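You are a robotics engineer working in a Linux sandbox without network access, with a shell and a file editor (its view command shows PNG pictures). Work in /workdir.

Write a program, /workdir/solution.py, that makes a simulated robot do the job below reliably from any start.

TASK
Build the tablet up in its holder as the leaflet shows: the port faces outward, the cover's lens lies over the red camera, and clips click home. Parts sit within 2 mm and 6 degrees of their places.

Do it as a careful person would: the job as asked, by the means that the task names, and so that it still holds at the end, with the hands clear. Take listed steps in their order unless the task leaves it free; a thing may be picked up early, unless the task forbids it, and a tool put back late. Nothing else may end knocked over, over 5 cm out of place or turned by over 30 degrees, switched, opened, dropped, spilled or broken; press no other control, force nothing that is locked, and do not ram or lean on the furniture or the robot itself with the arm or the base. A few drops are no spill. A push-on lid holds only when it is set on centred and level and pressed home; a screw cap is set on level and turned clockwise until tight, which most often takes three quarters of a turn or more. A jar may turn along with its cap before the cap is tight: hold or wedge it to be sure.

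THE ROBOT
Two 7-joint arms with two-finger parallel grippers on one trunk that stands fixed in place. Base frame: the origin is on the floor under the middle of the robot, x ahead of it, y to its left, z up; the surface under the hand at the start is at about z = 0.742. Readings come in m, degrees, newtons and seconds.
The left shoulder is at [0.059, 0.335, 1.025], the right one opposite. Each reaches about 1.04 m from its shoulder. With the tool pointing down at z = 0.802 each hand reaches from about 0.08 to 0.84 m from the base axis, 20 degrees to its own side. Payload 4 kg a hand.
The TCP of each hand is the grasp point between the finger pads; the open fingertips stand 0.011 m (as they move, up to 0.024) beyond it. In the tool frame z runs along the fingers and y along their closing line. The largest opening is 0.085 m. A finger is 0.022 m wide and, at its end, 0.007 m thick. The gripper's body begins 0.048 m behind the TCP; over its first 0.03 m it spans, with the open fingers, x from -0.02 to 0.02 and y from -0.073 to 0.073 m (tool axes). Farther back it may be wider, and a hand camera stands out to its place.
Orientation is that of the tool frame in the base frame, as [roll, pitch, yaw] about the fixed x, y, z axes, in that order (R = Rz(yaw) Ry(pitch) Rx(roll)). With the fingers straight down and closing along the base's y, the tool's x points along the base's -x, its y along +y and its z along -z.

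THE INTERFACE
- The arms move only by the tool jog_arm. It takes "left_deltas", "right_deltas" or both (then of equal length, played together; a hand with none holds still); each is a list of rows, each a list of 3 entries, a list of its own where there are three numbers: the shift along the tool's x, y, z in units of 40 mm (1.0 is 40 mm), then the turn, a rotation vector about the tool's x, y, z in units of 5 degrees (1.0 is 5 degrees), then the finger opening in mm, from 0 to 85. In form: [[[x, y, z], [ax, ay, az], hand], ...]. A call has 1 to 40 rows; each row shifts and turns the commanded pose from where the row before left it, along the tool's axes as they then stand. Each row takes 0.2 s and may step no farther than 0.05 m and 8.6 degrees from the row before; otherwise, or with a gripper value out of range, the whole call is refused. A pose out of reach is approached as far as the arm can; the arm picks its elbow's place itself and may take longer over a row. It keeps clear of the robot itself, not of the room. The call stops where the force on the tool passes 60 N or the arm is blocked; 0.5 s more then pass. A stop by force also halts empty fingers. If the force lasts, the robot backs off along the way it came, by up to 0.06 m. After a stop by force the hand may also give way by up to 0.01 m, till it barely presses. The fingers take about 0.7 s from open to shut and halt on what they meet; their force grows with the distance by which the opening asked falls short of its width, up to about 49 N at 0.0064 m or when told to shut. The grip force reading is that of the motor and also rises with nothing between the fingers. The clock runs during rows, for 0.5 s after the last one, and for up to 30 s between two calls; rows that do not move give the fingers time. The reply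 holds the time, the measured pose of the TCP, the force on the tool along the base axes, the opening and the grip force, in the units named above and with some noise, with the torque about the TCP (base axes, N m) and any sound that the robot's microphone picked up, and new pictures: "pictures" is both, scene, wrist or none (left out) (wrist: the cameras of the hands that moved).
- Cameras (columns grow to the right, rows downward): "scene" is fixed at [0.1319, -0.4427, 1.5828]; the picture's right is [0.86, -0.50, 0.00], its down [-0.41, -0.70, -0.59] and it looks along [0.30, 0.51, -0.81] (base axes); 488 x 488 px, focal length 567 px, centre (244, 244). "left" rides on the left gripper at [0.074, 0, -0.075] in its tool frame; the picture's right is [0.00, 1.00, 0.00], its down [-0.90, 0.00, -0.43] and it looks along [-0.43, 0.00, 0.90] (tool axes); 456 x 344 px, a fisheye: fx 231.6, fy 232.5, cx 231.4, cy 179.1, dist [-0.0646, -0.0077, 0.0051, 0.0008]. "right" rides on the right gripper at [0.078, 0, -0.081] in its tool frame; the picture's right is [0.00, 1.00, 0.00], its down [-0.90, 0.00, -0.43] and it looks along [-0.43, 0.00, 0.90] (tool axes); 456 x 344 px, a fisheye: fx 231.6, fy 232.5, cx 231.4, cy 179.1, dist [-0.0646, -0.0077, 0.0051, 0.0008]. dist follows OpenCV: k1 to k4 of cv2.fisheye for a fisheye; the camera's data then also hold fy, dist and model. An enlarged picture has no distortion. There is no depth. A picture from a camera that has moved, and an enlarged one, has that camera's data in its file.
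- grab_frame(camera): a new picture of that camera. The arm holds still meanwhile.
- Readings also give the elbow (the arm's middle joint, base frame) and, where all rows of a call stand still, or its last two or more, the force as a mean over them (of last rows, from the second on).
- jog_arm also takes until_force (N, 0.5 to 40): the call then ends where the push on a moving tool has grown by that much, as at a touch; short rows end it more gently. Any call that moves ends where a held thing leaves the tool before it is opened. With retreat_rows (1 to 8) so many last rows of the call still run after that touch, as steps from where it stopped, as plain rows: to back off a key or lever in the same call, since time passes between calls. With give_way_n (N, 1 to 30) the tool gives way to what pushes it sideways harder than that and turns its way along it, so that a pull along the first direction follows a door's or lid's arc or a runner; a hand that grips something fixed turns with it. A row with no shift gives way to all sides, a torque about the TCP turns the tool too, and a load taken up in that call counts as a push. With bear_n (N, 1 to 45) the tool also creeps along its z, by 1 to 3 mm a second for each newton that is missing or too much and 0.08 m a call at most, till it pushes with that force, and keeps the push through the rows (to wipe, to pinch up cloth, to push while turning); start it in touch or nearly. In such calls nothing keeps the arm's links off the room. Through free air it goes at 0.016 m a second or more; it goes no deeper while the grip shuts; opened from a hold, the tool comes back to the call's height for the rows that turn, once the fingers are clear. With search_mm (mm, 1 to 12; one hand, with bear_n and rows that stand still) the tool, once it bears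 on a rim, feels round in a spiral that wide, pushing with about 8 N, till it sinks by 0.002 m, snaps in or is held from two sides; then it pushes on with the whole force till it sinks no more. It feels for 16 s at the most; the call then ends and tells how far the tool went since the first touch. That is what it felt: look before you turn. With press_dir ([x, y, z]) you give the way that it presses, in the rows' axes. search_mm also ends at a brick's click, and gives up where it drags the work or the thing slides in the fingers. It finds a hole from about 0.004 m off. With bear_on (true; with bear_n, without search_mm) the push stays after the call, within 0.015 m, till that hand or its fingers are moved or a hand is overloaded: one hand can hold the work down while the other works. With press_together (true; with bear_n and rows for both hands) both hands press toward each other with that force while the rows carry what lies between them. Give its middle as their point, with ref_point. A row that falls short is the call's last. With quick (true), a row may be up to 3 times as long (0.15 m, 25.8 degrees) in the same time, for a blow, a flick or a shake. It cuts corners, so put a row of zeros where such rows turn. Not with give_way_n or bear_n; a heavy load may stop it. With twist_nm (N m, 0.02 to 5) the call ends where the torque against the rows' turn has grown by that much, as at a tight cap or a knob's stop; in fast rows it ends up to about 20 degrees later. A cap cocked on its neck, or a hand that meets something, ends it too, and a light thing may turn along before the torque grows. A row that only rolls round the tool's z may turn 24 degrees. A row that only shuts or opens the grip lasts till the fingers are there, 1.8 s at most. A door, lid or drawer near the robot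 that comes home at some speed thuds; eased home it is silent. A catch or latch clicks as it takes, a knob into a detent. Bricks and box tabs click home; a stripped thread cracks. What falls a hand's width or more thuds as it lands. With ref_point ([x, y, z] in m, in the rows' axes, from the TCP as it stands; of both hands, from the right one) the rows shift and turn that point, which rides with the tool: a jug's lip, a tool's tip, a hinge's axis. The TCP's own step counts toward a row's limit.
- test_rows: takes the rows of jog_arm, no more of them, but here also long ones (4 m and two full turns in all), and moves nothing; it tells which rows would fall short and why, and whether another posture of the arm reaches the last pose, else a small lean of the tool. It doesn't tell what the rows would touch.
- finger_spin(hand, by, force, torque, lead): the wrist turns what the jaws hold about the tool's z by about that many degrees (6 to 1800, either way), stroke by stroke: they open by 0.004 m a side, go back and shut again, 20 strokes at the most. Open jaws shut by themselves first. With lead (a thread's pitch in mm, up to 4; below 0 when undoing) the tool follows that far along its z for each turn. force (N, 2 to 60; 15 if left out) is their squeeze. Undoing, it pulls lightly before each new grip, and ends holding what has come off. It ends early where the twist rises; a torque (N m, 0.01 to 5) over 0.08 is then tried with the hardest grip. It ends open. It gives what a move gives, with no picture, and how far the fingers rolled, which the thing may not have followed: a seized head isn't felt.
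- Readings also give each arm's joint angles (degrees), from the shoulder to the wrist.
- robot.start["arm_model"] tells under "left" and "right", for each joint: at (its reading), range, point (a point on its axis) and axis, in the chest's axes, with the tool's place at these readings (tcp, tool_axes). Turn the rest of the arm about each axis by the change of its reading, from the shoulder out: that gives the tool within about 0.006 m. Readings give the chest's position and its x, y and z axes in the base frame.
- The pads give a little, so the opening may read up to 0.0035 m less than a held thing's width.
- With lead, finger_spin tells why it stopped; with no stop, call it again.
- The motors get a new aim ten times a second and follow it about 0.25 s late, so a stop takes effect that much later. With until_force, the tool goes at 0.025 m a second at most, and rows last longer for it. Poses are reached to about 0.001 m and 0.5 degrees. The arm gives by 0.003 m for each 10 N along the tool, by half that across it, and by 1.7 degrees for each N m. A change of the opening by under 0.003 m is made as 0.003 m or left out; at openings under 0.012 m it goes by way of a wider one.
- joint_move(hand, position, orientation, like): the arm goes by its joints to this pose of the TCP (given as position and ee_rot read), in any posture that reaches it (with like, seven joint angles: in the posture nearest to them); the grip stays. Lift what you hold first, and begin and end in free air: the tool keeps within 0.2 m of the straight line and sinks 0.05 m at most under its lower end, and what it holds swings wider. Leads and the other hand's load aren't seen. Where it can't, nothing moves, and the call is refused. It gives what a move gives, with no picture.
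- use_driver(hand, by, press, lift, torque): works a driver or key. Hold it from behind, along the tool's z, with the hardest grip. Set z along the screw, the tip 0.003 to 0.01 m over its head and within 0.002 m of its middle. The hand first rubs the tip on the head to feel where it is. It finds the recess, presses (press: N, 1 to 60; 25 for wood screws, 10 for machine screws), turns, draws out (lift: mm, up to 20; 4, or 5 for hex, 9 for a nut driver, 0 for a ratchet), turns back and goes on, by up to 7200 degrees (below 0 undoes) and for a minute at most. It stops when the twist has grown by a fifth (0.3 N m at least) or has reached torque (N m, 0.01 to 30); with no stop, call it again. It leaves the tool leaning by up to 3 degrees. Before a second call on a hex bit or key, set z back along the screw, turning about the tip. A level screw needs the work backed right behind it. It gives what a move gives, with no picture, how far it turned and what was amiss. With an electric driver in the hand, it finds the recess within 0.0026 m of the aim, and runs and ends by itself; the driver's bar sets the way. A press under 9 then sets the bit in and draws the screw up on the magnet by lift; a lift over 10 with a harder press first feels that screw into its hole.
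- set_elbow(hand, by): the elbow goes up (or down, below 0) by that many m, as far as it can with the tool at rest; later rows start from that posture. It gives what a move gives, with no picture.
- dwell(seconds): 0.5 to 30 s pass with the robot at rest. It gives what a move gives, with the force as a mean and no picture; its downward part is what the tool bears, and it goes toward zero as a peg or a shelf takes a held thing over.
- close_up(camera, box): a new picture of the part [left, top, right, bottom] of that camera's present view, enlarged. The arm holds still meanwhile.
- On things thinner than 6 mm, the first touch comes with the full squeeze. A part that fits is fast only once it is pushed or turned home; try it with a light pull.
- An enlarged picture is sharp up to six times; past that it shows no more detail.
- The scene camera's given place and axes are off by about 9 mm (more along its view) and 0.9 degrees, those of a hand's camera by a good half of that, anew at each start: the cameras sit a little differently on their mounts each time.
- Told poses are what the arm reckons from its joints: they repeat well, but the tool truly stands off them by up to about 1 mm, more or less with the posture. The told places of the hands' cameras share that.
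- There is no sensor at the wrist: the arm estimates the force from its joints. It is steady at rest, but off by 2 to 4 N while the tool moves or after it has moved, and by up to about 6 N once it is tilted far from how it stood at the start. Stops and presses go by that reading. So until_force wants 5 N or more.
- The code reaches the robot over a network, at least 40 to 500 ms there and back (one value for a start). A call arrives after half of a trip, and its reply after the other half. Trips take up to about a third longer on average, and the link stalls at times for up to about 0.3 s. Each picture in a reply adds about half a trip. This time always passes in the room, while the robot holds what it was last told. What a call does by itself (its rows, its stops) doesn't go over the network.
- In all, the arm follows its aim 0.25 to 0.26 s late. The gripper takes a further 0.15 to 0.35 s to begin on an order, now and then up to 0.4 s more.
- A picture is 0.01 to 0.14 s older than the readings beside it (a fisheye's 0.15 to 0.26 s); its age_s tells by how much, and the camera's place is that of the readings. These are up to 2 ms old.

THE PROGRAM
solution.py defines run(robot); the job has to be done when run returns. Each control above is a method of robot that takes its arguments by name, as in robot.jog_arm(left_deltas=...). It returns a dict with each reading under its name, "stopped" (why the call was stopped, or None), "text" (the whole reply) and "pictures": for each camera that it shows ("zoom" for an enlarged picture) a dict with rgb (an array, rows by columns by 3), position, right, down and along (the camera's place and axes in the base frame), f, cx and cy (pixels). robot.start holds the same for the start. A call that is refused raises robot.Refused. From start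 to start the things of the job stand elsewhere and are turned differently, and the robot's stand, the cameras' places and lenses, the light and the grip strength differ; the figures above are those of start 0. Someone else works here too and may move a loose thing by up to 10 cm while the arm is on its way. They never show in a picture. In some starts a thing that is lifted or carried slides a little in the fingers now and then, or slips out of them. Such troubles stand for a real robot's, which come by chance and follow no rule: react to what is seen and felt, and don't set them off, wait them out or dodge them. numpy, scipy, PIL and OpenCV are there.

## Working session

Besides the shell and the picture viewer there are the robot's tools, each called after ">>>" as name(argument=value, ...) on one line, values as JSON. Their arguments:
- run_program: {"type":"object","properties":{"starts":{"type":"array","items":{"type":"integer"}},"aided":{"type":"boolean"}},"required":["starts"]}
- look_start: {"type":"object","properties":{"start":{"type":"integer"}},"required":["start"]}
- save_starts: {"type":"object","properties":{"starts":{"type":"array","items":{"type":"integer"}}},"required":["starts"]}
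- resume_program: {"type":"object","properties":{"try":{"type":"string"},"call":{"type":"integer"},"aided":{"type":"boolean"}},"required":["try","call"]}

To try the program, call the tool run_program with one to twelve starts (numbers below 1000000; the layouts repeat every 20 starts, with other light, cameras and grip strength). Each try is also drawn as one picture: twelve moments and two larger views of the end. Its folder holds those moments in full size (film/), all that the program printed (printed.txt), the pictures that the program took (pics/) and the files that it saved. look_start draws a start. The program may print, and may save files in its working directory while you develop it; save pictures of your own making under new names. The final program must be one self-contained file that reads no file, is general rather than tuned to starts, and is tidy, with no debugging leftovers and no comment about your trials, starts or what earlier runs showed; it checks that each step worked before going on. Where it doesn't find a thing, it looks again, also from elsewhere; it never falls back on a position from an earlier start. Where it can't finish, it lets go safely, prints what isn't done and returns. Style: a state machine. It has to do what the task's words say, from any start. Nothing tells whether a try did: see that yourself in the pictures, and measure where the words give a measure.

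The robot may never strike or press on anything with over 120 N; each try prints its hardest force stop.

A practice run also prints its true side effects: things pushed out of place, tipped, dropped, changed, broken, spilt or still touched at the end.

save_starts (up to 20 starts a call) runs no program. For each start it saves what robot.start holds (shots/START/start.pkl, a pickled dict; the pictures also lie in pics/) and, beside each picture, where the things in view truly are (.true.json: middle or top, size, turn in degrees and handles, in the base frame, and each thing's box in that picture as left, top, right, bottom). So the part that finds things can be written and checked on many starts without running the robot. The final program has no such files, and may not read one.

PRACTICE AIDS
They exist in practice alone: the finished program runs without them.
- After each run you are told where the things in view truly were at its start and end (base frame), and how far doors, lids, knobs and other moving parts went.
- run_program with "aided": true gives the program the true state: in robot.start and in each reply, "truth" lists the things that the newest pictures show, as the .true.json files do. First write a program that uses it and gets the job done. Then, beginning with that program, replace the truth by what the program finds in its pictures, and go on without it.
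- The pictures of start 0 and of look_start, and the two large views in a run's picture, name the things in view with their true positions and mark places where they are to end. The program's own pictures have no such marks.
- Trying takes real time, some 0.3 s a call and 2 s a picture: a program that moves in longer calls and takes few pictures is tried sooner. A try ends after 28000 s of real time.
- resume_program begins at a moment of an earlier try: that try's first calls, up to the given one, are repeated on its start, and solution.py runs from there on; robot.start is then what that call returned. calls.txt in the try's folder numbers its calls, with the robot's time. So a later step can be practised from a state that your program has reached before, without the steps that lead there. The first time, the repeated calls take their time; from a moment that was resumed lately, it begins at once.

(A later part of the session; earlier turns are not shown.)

View /workdir/w/a.png

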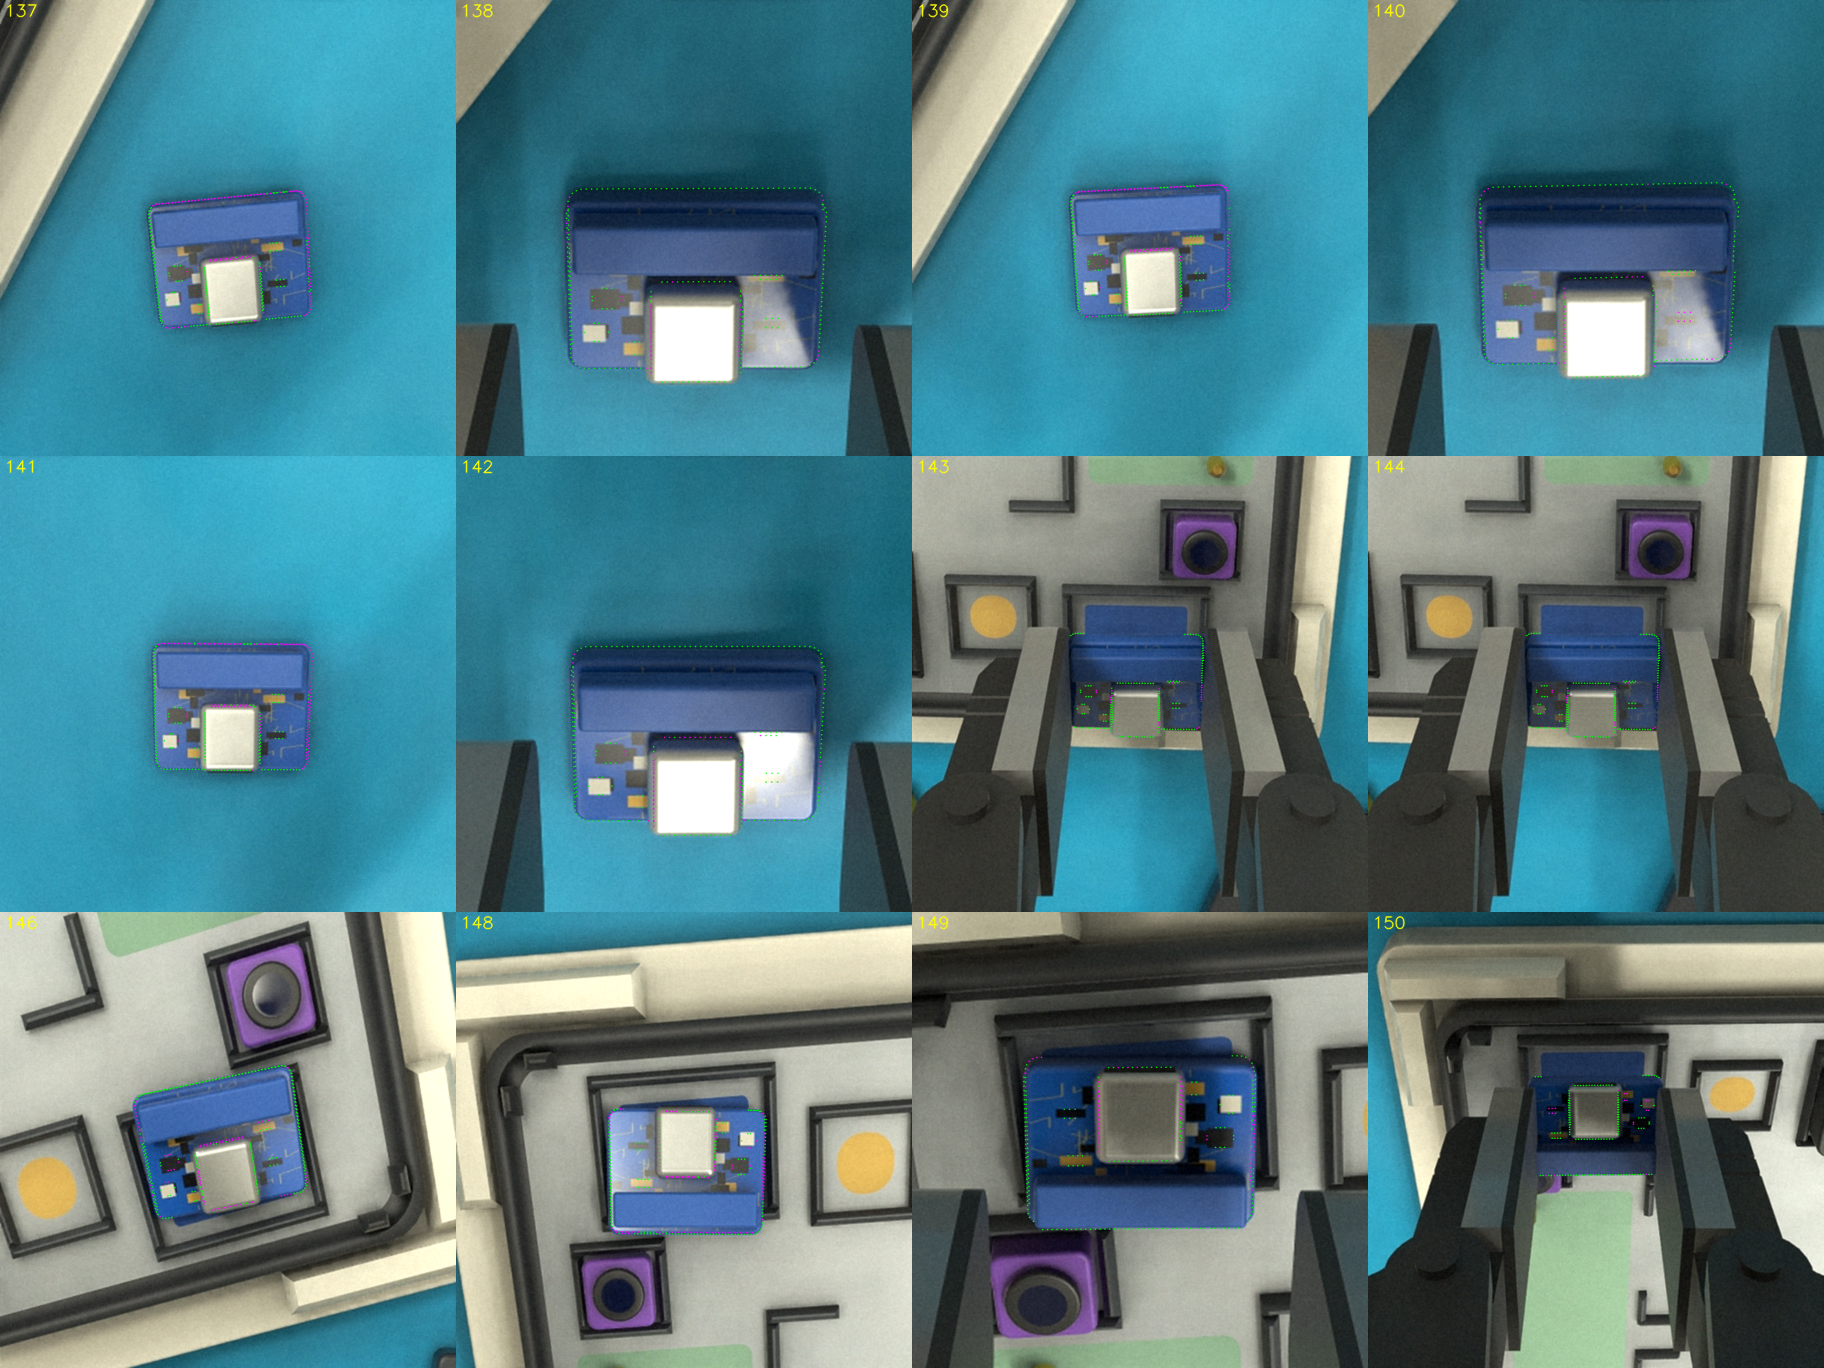

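```bash
cd /workdir && wc -l src/*.py w/devtools.py && cat w/mk.sh && cat src/a_geometry.py src/b_models.py
```

```text
  186 src/a_geometry.py
  150 src/b_models.py
  250 src/c_vision.py
  195 src/d_arm.py
   65 src/e_setup.py
   96 src/f_grips.py
  435 src/g_job.py
   93 w/devtools.py
 1470 total
#!/bin/bash
cd /workdir; cat src/[a-z]_*.py $@ > solution.py; python3 -m pyflakes solution.py 2>/dev/null; python3 -c "import ast;ast.parse(open('/workdir/solution.py').read())"
import itertools
from dataclasses import dataclass
from enum import Enum, auto

import cv2
import numpy as np
from scipy.optimize import least_squares
from scipy.spatial.transform import Rotation


# ----------------------------------------------------------------- geometry

def frame(rotation=np.eye(3), position=(0, 0, 0)):
    out = np.eye(4)
    out[:3, :3] = rotation
    out[:3, 3] = position
    return out


def pose(x=0.0, y=0.0, z=0.0, yaw=0.0):
    c, s = np.cos(np.radians(yaw)), np.sin(np.radians(yaw))
    return np.array([[c, -s, 0, x], [s, c, 0, y], [0, 0, 1, z], [0, 0, 0, 1.0]])


def twist(six):
    """The frame for a shift (mm) and a rotation vector (degrees)."""
    return frame(cv2.Rodrigues(np.radians(np.asarray(six[3:], float)))[0], six[:3])


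def untwist(t):
    return np.r_[t[:3, 3], Rotation.from_matrix(t[:3, :3]).as_rotvec(degrees=True)]


def inverse(t):
    return frame(t[:3, :3].T, -t[:3, :3].T @ t[:3, 3])


def apply(t, points):
    return np.asarray(points) @ t[:3, :3].T + t[:3, 3]


def lifted(t, by):
    return pose(z=by) @ t


def yaw_of(t):
    return np.degrees(np.arctan2(t[1, 0], t[0, 0]))


def tilt_of(t):
    return np.degrees(np.arccos(np.clip(t[2, 2], -1, 1)))


def levelled(t):
    return pose(*t[:3, 3], yaw_of(t))


def wrap(angle, period=360.0):
    return (angle + period / 2) % period - period / 2


def apart(a, b):
    """The level distance between two frames."""
    return float(np.linalg.norm(a[:2, 3] - b[:2, 3]))


def lattice(xs, ys, z=0.0):
    x, y = np.meshgrid(xs, ys)
    return np.stack([x, y, np.full_like(x, z, dtype=float)], -1)


class Solid:
    """An upright prism with rounded corners; with no height it is a print on what lies below."""

    def __init__(self, colour, x, y, w, h, bottom, top=None, radius=0.0, trust=1.0):
        self.colour, self.trust = colour, trust
        self.bottom = bottom
        self.top = bottom + 0.02 if top is None else top
        self.middle, self.half = np.array([x, y], float), np.array([w, h]) / 2
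        self.radius = radius
        angles = np.radians(np.arange(0, 360, 15 if radius else 90))
        self.normals = np.c_[np.cos(angles), np.sin(angles)]
        self.offsets = self.normals @ self.middle + abs(self.normals) @ (self.half - radius) + radius

    def moved(self, x, y, z):
        return Solid(self.colour, *(self.middle + (x, y)), *(2 * self.half), self.bottom + z, self.top + z,
                     self.radius, self.trust)

    def outline(self, step):
        """Points along the outline, sharp corners left out, and their outward normals."""
        core = self.half - self.radius
        points, normals = [], []
        for quarter in range(4):
            axis = quarter % 2
            out = np.eye(2)[axis] * (1 if quarter < 2 else -1)
            along = np.array([-out[1], out[0]])
            reach = core[1 - axis] - max(0.0, 0.7 - self.radius)
            count = int(2 * reach / step + 0.5)
            for k in range(count):
                points.append(out * self.half[axis] + along * reach * ((2 * k + 1) / count - 1))
                normals.append(out)
            count = int(np.pi / 2 * self.radius / step + 0.5) if self.radius > 1.4 else 0
            for k in range(count):
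                angle = np.pi / 2 * (k + 0.5) / count
                normals.append(out * np.cos(angle) + along * np.sin(angle))
                points.append(core * (out + along) + self.radius * normals[-1])
        return np.reshape(points, (-1, 2)) + self.middle, np.reshape(normals, (-1, 2))

    def entry(self, origins, rays):
        """How far each downward ray goes till it enters (inf if never), and if by the top."""
        upper = (self.top - origins[:, 2]) / rays[:, 2]
        lower = (self.bottom - origins[:, 2]) / rays[:, 2]
        a = origins[:, :2] + upper[:, None] * rays[:, :2]
        b = origins[:, :2] + lower[:, None] * rays[:, :2]
        near = np.flatnonzero(((np.minimum(a, b) <= self.middle + self.half)
                               & (np.maximum(a, b) >= self.middle - self.half)).all(1))
        distance, by_top = np.full(len(rays), np.inf), np.zeros(len(rays), bool)
        if len(near):
            out_a = a[near] @ self.normals.T - self.offsets
            out_b = b[near] @ self.normals.T - self.offsets
            cut = out_a / np.where(out_a == out_b, 1e-9, out_a - out_b)
            enter = np.where(out_a > 0, np.where(out_b > 0, 2.0, cut), 0.0).max(1)
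            leave = np.where((out_a <= 0) & (out_b > 0), cut, 1.0).min(1)
            depth = upper[near] + enter * (lower[near] - upper[near])
            distance[near] = np.where(enter <= leave, depth, np.inf)
            by_top[near] = enter == 0
        return distance, by_top


class Model:
    """A thing made of solids. Its origin lies under its middle; `period` is its symmetry."""

    def __init__(self, solids, period=360, face=None, step=0.8):
        self.solids, self.period = solids, period
        self.size = 2 * np.max([abs(s.middle) + s.half for s in solids], 0)
        self.height = max(s.top for s in solids)
        self.face = self.height if face is None else face
        self.radius = np.linalg.norm(self.size) / 2
        self.corners = lattice(*np.outer(self.size / 2, (-1, 1))).reshape(-1, 3)
        self.box = Solid('', 0, 0, *self.size, min(s.bottom for s in solids), self.height)
        points, normals, owners, trust = [], [], [], []
        for k, s in enumerate(solids):
            if not s.trust:
                continue
            xy, out = s.outline(step)
            for z, weight in [(s.top, 1.0), (s.bottom, 0.5)][:2 if s.top - s.bottom > 0.3 else 1]:
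                points += [(*p, z) for p in xy]
                normals += [(*n, 0.0) for n in out]
                owners += [k] * len(xy)
                trust += [weight * s.trust] * len(xy)
        self.points, self.normals = np.reshape(points, (-1, 3)), np.reshape(normals, (-1, 3))
        self.owners, self.trust = np.array(owners), np.array(trust)

    def footprint(self, margin, step):
        """Points that cover the model's underside and a margin round it."""
        reach = self.size / 2 + margin
        return lattice(*(np.linspace(-r, r, int(2 * r / step) + 2) for r in reach)).reshape(-1, 3)


def cast(scene, origins, rays):
    """Follows rays into a list of (model, frame).

    Gives the first solid on each ray, counted through the whole list (-1 for none),
    the distance to it, and whether it is met on its top.
    """
    origins = np.broadcast_to(origins, rays.shape)
    index, nearest = np.full(len(rays), -1), np.full(len(rays), np.inf)
    on_top, count = np.zeros(len(rays), bool), 0
    for model, at in scene:
        local_origins, local_rays = apply(inverse(at), origins), rays @ at[:3, :3]
        local_rays[:, 2] = np.minimum(local_rays[:, 2], -1e-3)
        near = np.flatnonzero(model.box.entry(local_origins, local_rays)[0] < np.inf)
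        local_origins, local_rays = local_origins[near], local_rays[near]
        for number, solid in enumerate(model.solids if len(near) else (), count):
            distance, by_top = solid.entry(local_origins, local_rays)
            closer = distance < nearest[near]
            hit = near[closer]
            index[hit], nearest[hit], on_top[hit] = number, distance[closer], by_top[closer]
        count += len(model.solids)
    return index, nearest, on_top


def highest(scene, points):
    """The height of the scene over each of the points (-inf where there is nothing)."""
    origins = np.c_[points[:, :2], np.full(len(points), 2000.0)]
    return 2000.0 - cast(scene, origins, np.tile([0.0, 0.0, -1.0], (len(points), 1)))[1]


# ------------------------------------------------------------------- the kit

COLOURS = {
    'black': (52, 51, 51), 'floor': (135, 135, 135), 'cream': (170, 165, 155),
    'white': (192, 187, 177), 'steel': (158, 155, 152), 'gold': (180, 145, 76),
    'red': (154, 55, 51), 'purple': (89, 61, 116), 'blue': (47, 76, 133),
    'navy': (10, 14, 33), 'teal': (48, 130, 127), 'yellow': (196, 165, 51),
    'orange': (198, 112, 48), 'amber': (160, 108, 48), 'green': (52, 92, 60),
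    'pale green': (107, 132, 112), 'finger': (30, 30, 30),
}
METALS = ('steel', 'gold')


def fence(colour, x, y, w, h, bottom, top, wall):
    """Four bars round an opening of w by h."""
    dx, dy = (w + wall) / 2, (h + wall) / 2
    return ([Solid(colour, x + s * dx, y, wall, h + 2 * wall, bottom, top, trust=0.5) for s in (-1, 1)]
            + [Solid(colour, x, y + s * dy, w + 2 * wall, wall, bottom, top, trust=0.5) for s in (-1, 1)])


def tablet_model():
    """The frame in its holder; the origin is on the frame's floor, the main board's side is +y."""
    pockets = [('black', -81, -30, 22, 36, 4.6), ('black', 81, -30, 22, 36, 4.6), ('red', -78, 42, 15, 15, 4.9),
               ('white', -83, 10, 12, 28, 2.9), ('purple', 64.5, 45, 11, 11, 4.8), ('blue', 85, 33, 18, 24, 4.9),
               ('gold', 81, 5, 13, 13, 4)]
    solids = [Solid('cream', 0, 0, 223.5, 143.5, -12, -3, 5, trust=0.2),
              Solid('floor', 0, 0, 200, 120, -3, 0, trust=0),
              Solid('pale green', 0, 39, 108, 30, 0, radius=1.5)]
    solids += fence('black', 0, 0, 195.6, 115.6, -2.9, 2.4, 4.7)
    for colour, x, y, w, h, inset in pockets:
        solids.append(Solid(colour, x, y, w - inset, h - inset, 0, radius=4.4 if colour == 'gold' else 0.8))
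        solids += fence('black', x, y, w + 0.5, h + 0.5, 0, 1.4, 2.1)
    for sx, sy in itertools.product((-1, 1), repeat=2):
        for x in (-33, 33):
            solids.append(Solid('black', x + sx * 25.35, -18 + sy * 33.3, 2.2, 12, 0, 1.4, trust=0.5))
            solids.append(Solid('black', x + sx * 20.3, -18 + sy * 38.3, 12, 2.2, 0, 1.4, trust=0.5))
        solids.append(Solid('black', sx * 98.5, sy * 54, 2.5, 5, 0, 6.5, trust=0))
        solids.append(Solid('black', sx * 94, sy * 58.5, 5, 2.5, 0, 6.5, trust=0))
        solids.append(Solid('cream', sx * 106.5, sy * 53.5, 6, 31, -3, 1, trust=0))
        solids.append(Solid('cream', sx * 90, sy * 66.5, 26, 6, -3, 1, trust=0))
    solids += [Solid('gold', x, 47, 3, 3, 0, 6, 1.5, trust=0) for x in (-50, 50)]
    return Model(solids, face=0.5, step=1.5)


def camera_model(colour, side, height, lens, glass):
    return Model([Solid(colour, 0, 0, side, side, 0, height - 2.1, 1.5),
                  Solid('black', 0, 0, lens, lens, height - 1.6, height - 0.6, lens / 2),
                  Solid('navy', 0, 0, glass, glass, height - 0.1, radius=glass / 2, trust=0.2)], 90, step=0.5)


def module_model(colour, top):
    return Model([Solid(colour, 0, 0, 18.1, 13.1, 0, 4.1, 1), Solid(top, 0, 0, 10, 6, 4.6)], 180, step=0.6)


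def board_model():
    solids = [Solid('green', 0, 0, 110, 30, 0, 1.7, 1.5), Solid('black', 0, 3, 26, 13, 2, 3.7, trust=0.3)]
    for side, colour in ((-1, 'yellow'), (1, 'teal')):
        solids += fence(colour, side * 31, 5.5, 19, 14, 2, 3.4, 1.2)
        solids.append(Solid('gold', side * 33, -11, 12, 4, 2.1, trust=0.5))
    return Model(solids, face=2, step=1.0)


def cover_model():
    solids = [Solid('orange', 0, 0, 204.8, 124.6, 0, 7.8, 7), Solid('black', 0, 0, 120, 28, 9, 20.5, 9, trust=0.5),
              Solid('black', -78, 42, 22, 22, 9, 9.6, 4)]
    for side in (-1, 1):
        solids += [Solid('black', side * 35, y, 10, 2.4, 9, 13.7, trust=0.5) for y in (-36.3, -47.7)]
        solids.append(Solid('black', side * 56.5, -42, 2.2, 9, 9, 13, trust=0.3))
    return Model(solids, face=10, step=1.5)


def port_model():
    """The socket points along +x; the printed pads and chips are its clearest marks."""
    solids = [Solid('blue', 0, 0, 18, 24, 0, 2.6, 1.5), Solid('blue', -5.5, 0, 5, 22.4, 2.6, 6),
              Solid('steel', 4.1, 0, 9.2, 8.5, 2.6, 5.6, 0.8, trust=0.3)]
    marks = [('white', 4.7, -9.45, 2, 2.25), ('yellow', -1.5, 6.8, 1.15, 3.4), ('yellow', 6.5, -5.6, 1.4, 2.3),
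             ('black', 3.8, 7.3, 1, 3.1), ('black', 1, -8.4, 2.2, 2.8)]
    return Model(solids + [Solid(*mark, 3, radius=0.4, trust=1.5) for mark in marks], face=3, step=0.5)


def pen_model():
    """Flat slices through the pen's axis and along its crest."""
    solids = [Solid('steel', 0, 0, 93.6, 7.4, 3.8, trust=0.15), Solid('steel', 0, 0, 93.6, 3.5, 7)]
    for side in (-1, 1):
        solids += [Solid('black', side * x, 0, 2.6, w, 3.8) for x, w in ((48.1, 6.2), (50.7, 5.3), (53.3, 4.3))]
        solids.append(Solid('black', side * 48.3, 0, 3, 3.5, 6.9))
    return Model(solids, 180, face=5, step=0.6)


TABLET, BOARD, PORT, COVER, PEN = tablet_model(), board_model(), port_model(), cover_model(), pen_model()
SPEAKER = Model([Solid('black', 0, 0, 22, 36, 0, 6.4, 3), Solid('steel', 0, 0, 14, 22, 6.9, radius=3.3),
                 Solid('black', 0, 0, 9, 17, 6.95, radius=3)], 180)
ANTENNA = Model([Solid('white', 0, 0, 12.2, 28.2, 0, 5.4, 2)]
                + [Solid('gold', 0, y, 7, 1.6, 5.9, trust=0.5) for y in (-9, -3, 3, 9)], 180, step=0.6)
MOTOR = Model([Solid('gold', 0, 0, 12.7, 12.7, 0, 5.5, 6.35), Solid('steel', 0, 0, 7.2, 7.2, 6, radius=3.6)],
              15, step=0.5)
LARGE_CAMERA, SMALL_CAMERA = camera_model('red', 15, 8, 11.4, 7.4), camera_model('purple', 11, 7, 8.4, 5.4)
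MODEM, READER = module_model('teal', 'black'), module_model('yellow', 'steel')
SHIELD = Model([Solid('steel', 0, 0, 29.8, 16.9, 0, 4, 1)], 180)
BATTERY = Model([Solid('black', 0, -4, 48, 66, 0, 5.2, 2), Solid('amber', 0, 33.1, 48, 8.2, 0, 1.7),
                 Solid('gold', 0, 33, 12, 4, 2.1, trust=0.3), Solid('white', 0, -29.3, 44, 9, 5.9)], step=1.2)
BRIDGE = Model([Solid('orange', 0, 0, 14.1, 17.1, 0, 3.4, 1)]
               + [Solid('steel', 0, y, 10, 4.5, 4) for y in (-5, 5)], 180, step=0.6)


@dataclass(eq=False)
class Part:
    """A step of the leaflet: what goes where, and how it is handled."""

    name: str
    model: Model
    place: tuple              # x, y and z of its underside in the tablet
    widths: tuple             # across x and across y; None where it is not gripped that way
    rim: float                # height of the gripped faces
    top: float                # height at which it is pressed
    clip: float = 0.0         # how high its clips hold it till they click
    drop: float = 0.8         # how far it may fall into its place
    lowest: float = -1.2      # the fingertips stay above this height on it

    @property
    def slot(self):
        return pose(*self.place)


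PARTS = [
    Part('left speaker', SPEAKER, (-81, -30, 0), (22, 36), 7, 7),
    Part('right speaker', SPEAKER, (81, -30, 0), (22, 36), 7, 7),
    Part('large camera', LARGE_CAMERA, (-78, 42, 0), (15, 15), 6.4, 8),
    Part('antenna', ANTENNA, (-83, 10, 0), (12, 28), 6, 6),
    Part('small camera', SMALL_CAMERA, (64.5, 45, 0), (11, 11), 5.4, 7),
    Part('port board', PORT, (85, 33, 0), (18, 24), 3, 6, drop=1.6),
    Part('vibration motor', MOTOR, (81, 5, 0), (12.6, 12.6), 6, 6),
    Part('main board', BOARD, (0, 39, 0), (None, 30), 2, 4, drop=4.5),
    Part('modem', MODEM, (31, 44.5, 2), (18, 13), 4.5, 4.8, clip=1.5),
    Part('card reader', READER, (-31, 44.5, 2), (18, 13), 4.5, 4.8, clip=1.5),
    Part('shield can', SHIELD, (0, 42, 2), (30, 17), 4.5, 4.6, clip=1.5),
    Part('left battery', BATTERY, (-33, -18, 0), (48, None), 6, 6),
    Part('right battery', BATTERY, (33, -18, 0), (48, None), 6, 6),
    Part('left bridge', BRIDGE, (-33, 21.5, 2.4), (14, 17), 4, 4.3, clip=1.5),
    Part('right bridge', BRIDGE, (33, 21.5, 2.4), (14, 17), 4, 4.3, clip=1.5),
    Part('cover', COVER, (0, 0, 3), (None, 28), 22, 22, clip=0.9, lowest=11.5),
    Part('pen', PEN, (0, -42, 12.2), (None, 7.6), 4.6, 7.6, clip=1.5),
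]


def assembly(parts):
    """The tablet with these parts in their places."""
    return Model(TABLET.solids + [s.moved(*p.place) for p in parts for s in p.model.solids], face=0.5, step=1.2)
```

```bash
cd /workdir && cat src/c_vision.py
```

```text
# -------------------------------------------------------------------- vision

class Picture:
    """A picture with its camera's frame (x right, y down, z along), colours evened out by `gain`."""

    def __init__(self, data, mount=np.eye(4), gain=1.0):
        self.data, self.gain = data, gain
        axes = Rotation.from_matrix(np.c_[data['right'], data['down'], data['along']]).as_matrix()
        self.told = frame(axes, 1000 * np.asarray(data['position']))
        self.camera = self.told @ mount
        self.image = cv2.GaussianBlur(np.float32(data['rgb'] * gain), (0, 0), 0.8)
        self.blockers = []

    @property
    def eye(self):
        return self.camera[:3, 3]

    def project(self, points, camera=None):
        camera, d = self.camera if camera is None else camera, self.data
        q = (points - camera[:3, 3]) @ camera[:3, :3]
        if d.get('model') == 'fisheye':
            r = np.hypot(q[..., 0], q[..., 1])
            angle = np.arctan2(r, q[..., 2])
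            scale = angle * np.polyval([*d['dist'][::-1], 1], angle ** 2) / np.maximum(r, 1e-9)
        else:
            scale = 1 / np.maximum(q[..., 2], 1e-3)
        focal = np.array([d['f'], d.get('fy', d['f'])])
        return q[..., :2] * scale[..., None] * focal + (d['cx'], d['cy'])

    def scale(self, point):
        """Pixels for each millimetre at that point."""
        return self.data['f'] / max((point - self.eye) @ self.camera[:3, 2], 1.0)

    def inside(self, pixels, margin=2):
        rows, columns = self.image.shape[:2]
        return ((pixels > margin) & (pixels < (columns - margin, rows - margin))).all(-1)

    def sample(self, pixels):
        at = np.float32(pixels - 0.5)
        return cv2.remap(self.image, at[..., 0], at[..., 1], cv2.INTER_LINEAR,
                         borderMode=cv2.BORDER_REPLICATE)


def likeness(image, colour, shiny=False):
    """From 0 to 1, how well each pixel fits a colour, allowing for shade and shine."""
    colour = np.float32(colour)
    total, wanted = image.sum(-1, keepdims=True) + 45, colour.sum() + 45
    hue = (((image + 15) / total - (colour + 15) / wanted) ** 2).sum(-1) / 0.085 ** 2
    light = (np.log(total[..., 0] / wanted) / (0.9 if shiny else 0.55)) ** 2
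    return np.float32(1 / (1 + (hue + light) ** 2))


def edge_field(image, floor):
    """The edges' direction as a doubled-angle vector whose length saturates at 1."""
    root = np.sqrt(image + 4)
    gx, gy = (cv2.Sobel(root, cv2.CV_32F, *axis, scale=0.125) for axis in ((1, 0), (0, 1)))
    xx, yy, xy = (cv2.GaussianBlur(p.sum(-1), (0, 0), 0.6) for p in (gx * gx, gy * gy, gx * gy))
    return np.dstack([xx - yy, 2 * xy]) / (xx + yy + floor ** 2)[..., None]


class Plan:
    """Part of a picture, redrawn as the plane z = 0 of `base` looks from above."""

    def __init__(self, picture, base, half, density):
        self.picture, self.base, self.density = picture, base, density
        self.counts = np.ceil(np.broadcast_to(half, 2) * density).astype(int)
        grid = lattice(*(np.arange(-n, n + 1) / density for n in self.counts))
        pixels = picture.project(apply(base, grid))
        self.seen = picture.inside(pixels)
        shrink = picture.scale(base[:3, 3]) / density
        source = picture.image
        if shrink > 1.5:
            source = cv2.GaussianBlur(source, (0, 0), 0.45 * shrink)
        at = np.float32(pixels - 0.5)
        self.image = cv2.remap(source, at[..., 0], at[..., 1], cv2.INTER_LINEAR,
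                               borderMode=cv2.BORDER_REPLICATE)
        self.edges = np.float32(edge_field(self.image, 0.3) * self.seen[..., None])
        self.colours = {}

    def colour(self, name):
        if name not in self.colours:
            self.colours[name] = likeness(self.image, COLOURS[name], name in METALS) * self.seen
        return self.colours[name]

    def match(self, model, yaw, ray):
        """How well the model, turned by yaw and seen along the ray, fits at each pixel."""
        turn = pose(z=-model.face, yaw=yaw)
        counts = np.ceil((abs(turn[:2, :2]) @ model.size / 2 + 2) * self.density + 2).astype(int)
        grid = lattice(*(np.arange(-n, n + 1) / self.density for n in counts))
        rays = np.tile(ray, (grid.size // 3, 1))
        index, _, on_top = cast([(model, turn)], grid.reshape(-1, 3) - 100 * rays, rays)
        index, on_top = index.reshape(grid.shape[:2]), on_top.reshape(grid.shape[:2])
        names = np.array([s.colour for s in model.solids] + [''])[index]
        shades = np.float32([COLOURS[s.colour] for s in model.solids] + [(0, 255, 255)])[index]
        edges = np.float32(edge_field(cv2.GaussianBlur(shades, (0, 0), 0.6), 1.0))
        edges /= np.linalg.norm(edges, axis=2).sum()

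        def spread(image, kernel):
            border = counts[1], counts[1], counts[0], counts[0]
            return cv2.matchTemplate(cv2.copyMakeBorder(image, *border, cv2.BORDER_CONSTANT),
                                     kernel, cv2.TM_CCORR)

        colours, weights = 0.0, 0.0
        for name in sorted(set(names[on_top]) - {''}):
            patch = np.float32((names == name) & on_top)
            weight = np.sqrt(patch.sum())
            colours = colours + weight * np.log(spread(self.colour(name), patch / patch.sum()).clip(0) + 0.03)
            weights += weight
        return spread(self.edges, edges).clip(0) * np.exp(colours / weights)

    def search(self, model, yaws, count=1):
        """The best places of the model in this plane, as (score, frame), the best first."""
        ray = (self.base[:3, 3] - self.picture.eye) @ self.base[:3, :3]
        best, best_yaw = np.zeros(self.seen.shape, np.float32), np.zeros(self.seen.shape)
        for yaw in yaws:
            score = self.match(model, yaw, ray / np.linalg.norm(ray))
            best_yaw[score > best] = yaw
            best = np.maximum(best, score)
        found = []
        for _ in range(count):
            row, column = np.unravel_index(best.argmax(), best.shape)
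            x, y = (np.array([column, row]) - self.counts) / self.density
            found.append((float(best[row, column]), self.base @ pose(x, y, -model.face, best_yaw[row, column])))
            cv2.circle(best, (int(column), int(row)), int(0.6 * model.size.min() * self.density), 0, -1)
        return found


class Edges:
    """Those edges of a model that a picture should show, and where they are found in it."""

    def __init__(self, picture, model, at, others=()):
        self.picture = picture
        scene = [(model, at), *others, *picture.blockers]
        names = np.array([s.colour for m, _ in scene for s in m.solids] + [''])
        shades = np.float32([COLOURS.get(name, (0, 0, 0)) for name in names])
        shown = np.flatnonzero(picture.inside(picture.project(apply(at, model.points)), 6))
        points, normals = model.points[shown], model.normals[shown]
        inner, _, inner_top = cast(scene, picture.eye, apply(at, points - 0.3 * normals) - picture.eye)
        outer, _, outer_top = cast(scene, picture.eye, apply(at, points + 0.3 * normals) - picture.eye)
        keep = (inner == model.owners[shown]) & (names[inner] != names[outer]) & (names[outer] != 'finger')
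        self.points, self.normals, self.trust = points[keep], normals[keep], model.trust[shown][keep]
        self.within = (shades[inner] * np.where(inner_top, 1, 0.6)[:, None])[keep]
        self.beyond = (shades[outer] * np.where(outer_top, 1, 0.6)[:, None])[keep]
        self.open = (outer < 0)[keep]
        self.signed = (~np.isin(names[inner], METALS) & (inner_top | (names[inner] == 'black')))[keep]
        self.scale = picture.scale(at[:3, 3])

    def find(self, at, reach):
        """Looks for each edge across its line, up to `reach` mm from where `at` puts it."""
        if not len(self.points):
            self.pixels, self.across, self.weight = np.zeros((0, 2)), np.zeros((0, 2)), np.zeros(0)
            return
        project = self.picture.project
        pixels = project(apply(at, self.points))
        along = project(apply(at, self.points + 0.1 * np.cross((0, 0, 1), self.normals))) - pixels
        outward = project(apply(at, self.points + 0.1 * self.normals)) - pixels
        across = along[:, ::-1] * (1, -1) / np.linalg.norm(along, axis=1, keepdims=True)
        across *= np.sign((across * outward).sum(1, keepdims=True))
        span = max(1.5, reach * self.scale)
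        steps = np.arange(-np.ceil(2 * span) - 3, np.ceil(2 * span) + 4) / 2
        profile = self.picture.sample(pixels[:, None] + across[:, None] * steps[:, None])
        change, steps = profile[:, :-4] - profile[:, 4:], steps[2:-2]
        wanted = self.within - np.where(self.open[:, None], profile[:, -1], self.beyond)
        wanted /= np.linalg.norm(wanted, axis=1, keepdims=True) + 1e-6
        strength = np.where(self.signed[:, None], (change * wanted[:, None]).sum(2),
                            np.linalg.norm(change, axis=2))
        peak = (strength[:, 1:-1] >= strength[:, :-2]) & (strength[:, 1:-1] > strength[:, 2:])
        merit = np.where(peak, strength[:, 1:-1] * (1 - 0.4 * (steps[1:-1] / span) ** 2), 0)
        k, rows = merit.argmax(1) + 1, np.arange(len(pixels))
        before, top, after = (strength[rows, k + shift] for shift in (-1, 0, 1))
        offset = steps[k] + np.clip(0.25 * (before - after) / np.minimum(before - 2 * top + after, -1e-6), -0.3, 0.3)
        self.pixels, self.across = pixels + across * offset[:, None], across
        self.weight = self.trust * np.clip((merit.max(1) - 3) / 8, 0, 1)

    def errors(self, at, camera=None):
        """How far the found edges lie from the model's, in mm."""
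        pixels = self.picture.project(apply(at, self.points), camera)
        return ((pixels - self.pixels) * self.across).sum(1) / self.scale

    def residuals(self, at, reach, camera=None):
        """The errors, robustly squashed and so weighed that a picture counts as a few readings."""
        errors, knee = self.errors(at, camera), max(0.3 * reach, 0.35 / self.scale)
        squashed = np.sign(errors) * knee * np.sqrt(np.log1p((errors / knee) ** 2))
        return squashed * np.sqrt(self.weight * 16 / max(self.trust.sum(), 30)) / 0.08

    def support(self, at):
        """The share of the edges that are found where the model has them."""
        close = abs(self.errors(at)) < max(0.3, 0.7 / self.scale)
        return float((self.trust * close * (self.weight > 0.2 * self.trust)).sum() / max(self.trust.sum(), 1e-6))


def fit(pictures, model, start, sigma, others=(), prior=None, reaches=(1.6, 1.0, 0.6, 0.5)):
    """Moves a model till its edges lie on those in the pictures.

    `sigma` tells how far it may lie from `prior` along and about its own axes.
    Gives the frame and the share of its edges that are confirmed.
    """
    prior, at = start if prior is None else prior, start
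    for number, reach in enumerate(reaches):
        if number in (0, len(reaches) - 2):
            views = [Edges(p, model, at, others) for p in pictures]
        for view in views:
            view.find(at, reach)

        def residuals(six):
            trial = prior @ twist(six)
            return np.concatenate([v.residuals(trial, reach) for v in views] + [six / np.asarray(sigma)])

        at = prior @ twist(least_squares(residuals, untwist(inverse(prior) @ at), max_nfev=12).x)
    return at, min(view.support(at) for view in views)


def along_ray(picture, at, rise):
    """The frame that looks the same in the picture but lies higher by `rise`."""
    ray = at[:3, 3] - picture.eye
    return pose(*(ray * rise / ray[2])) @ at


def scan(picture, model, middle, half, count=1, finer=1.0):
    """The likeliest places of a model that lies, turned any way, on the level of `middle`."""
    length = model.size.max()
    density = finer * (1.4 if length < 40 else 0.8 if length < 150 else 0.5)
    yaws = np.arange(0, model.period, min(15, np.degrees(6 / density / length)))
    return Plan(picture, pose(*middle[:2], middle[2] + model.face), half, density).search(model, yaws, count)


def pinpoint(picture, model, guess, rises=(0,)):
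    """The best match of a model close to a guess, as (score, frame)."""
    density = min(4, 160 / model.size.max())
    found = [Plan(picture, lifted(along_ray(picture, guess, rise), model.face), model.size / 2 + 8, density)
             .search(model, np.arange(-4, 5) * min(2.5, 80 / model.size.max()))[0] for rise in rises]
    return max(found, key=lambda f: f[0])


def fit_freely(pictures, model, guess, others):
    """Like `fit`, for a thing that may be propped up. One picture tells little of a small thing's height."""
    deep = len(pictures) > 1 or model.radius > 30
    sigma = (3, 3, 3, 3, 3, 5) if deep else (3, 3, 0.1, 1.5, 1.5, 5)
    at, support = fit(pictures, model, guess, sigma, others)
    best = support + 0.08
    for drop, axis in itertools.product((2, -2, 6, -6), (0, 1)):
        angle = np.degrees(2 * drop / model.size[1 - axis])
        if deep and best < 0.85 and abs(angle) < 25:
            start = guess @ twist(np.eye(6)[3 + axis] * angle)
            trial = fit(pictures, model, start, sigma, others, reaches=(2.4, 1.6, 1.0, 0.6, 0.5))
            if trial[1] > best:
                (at, support), best = trial, trial[1]
    return at, support
```

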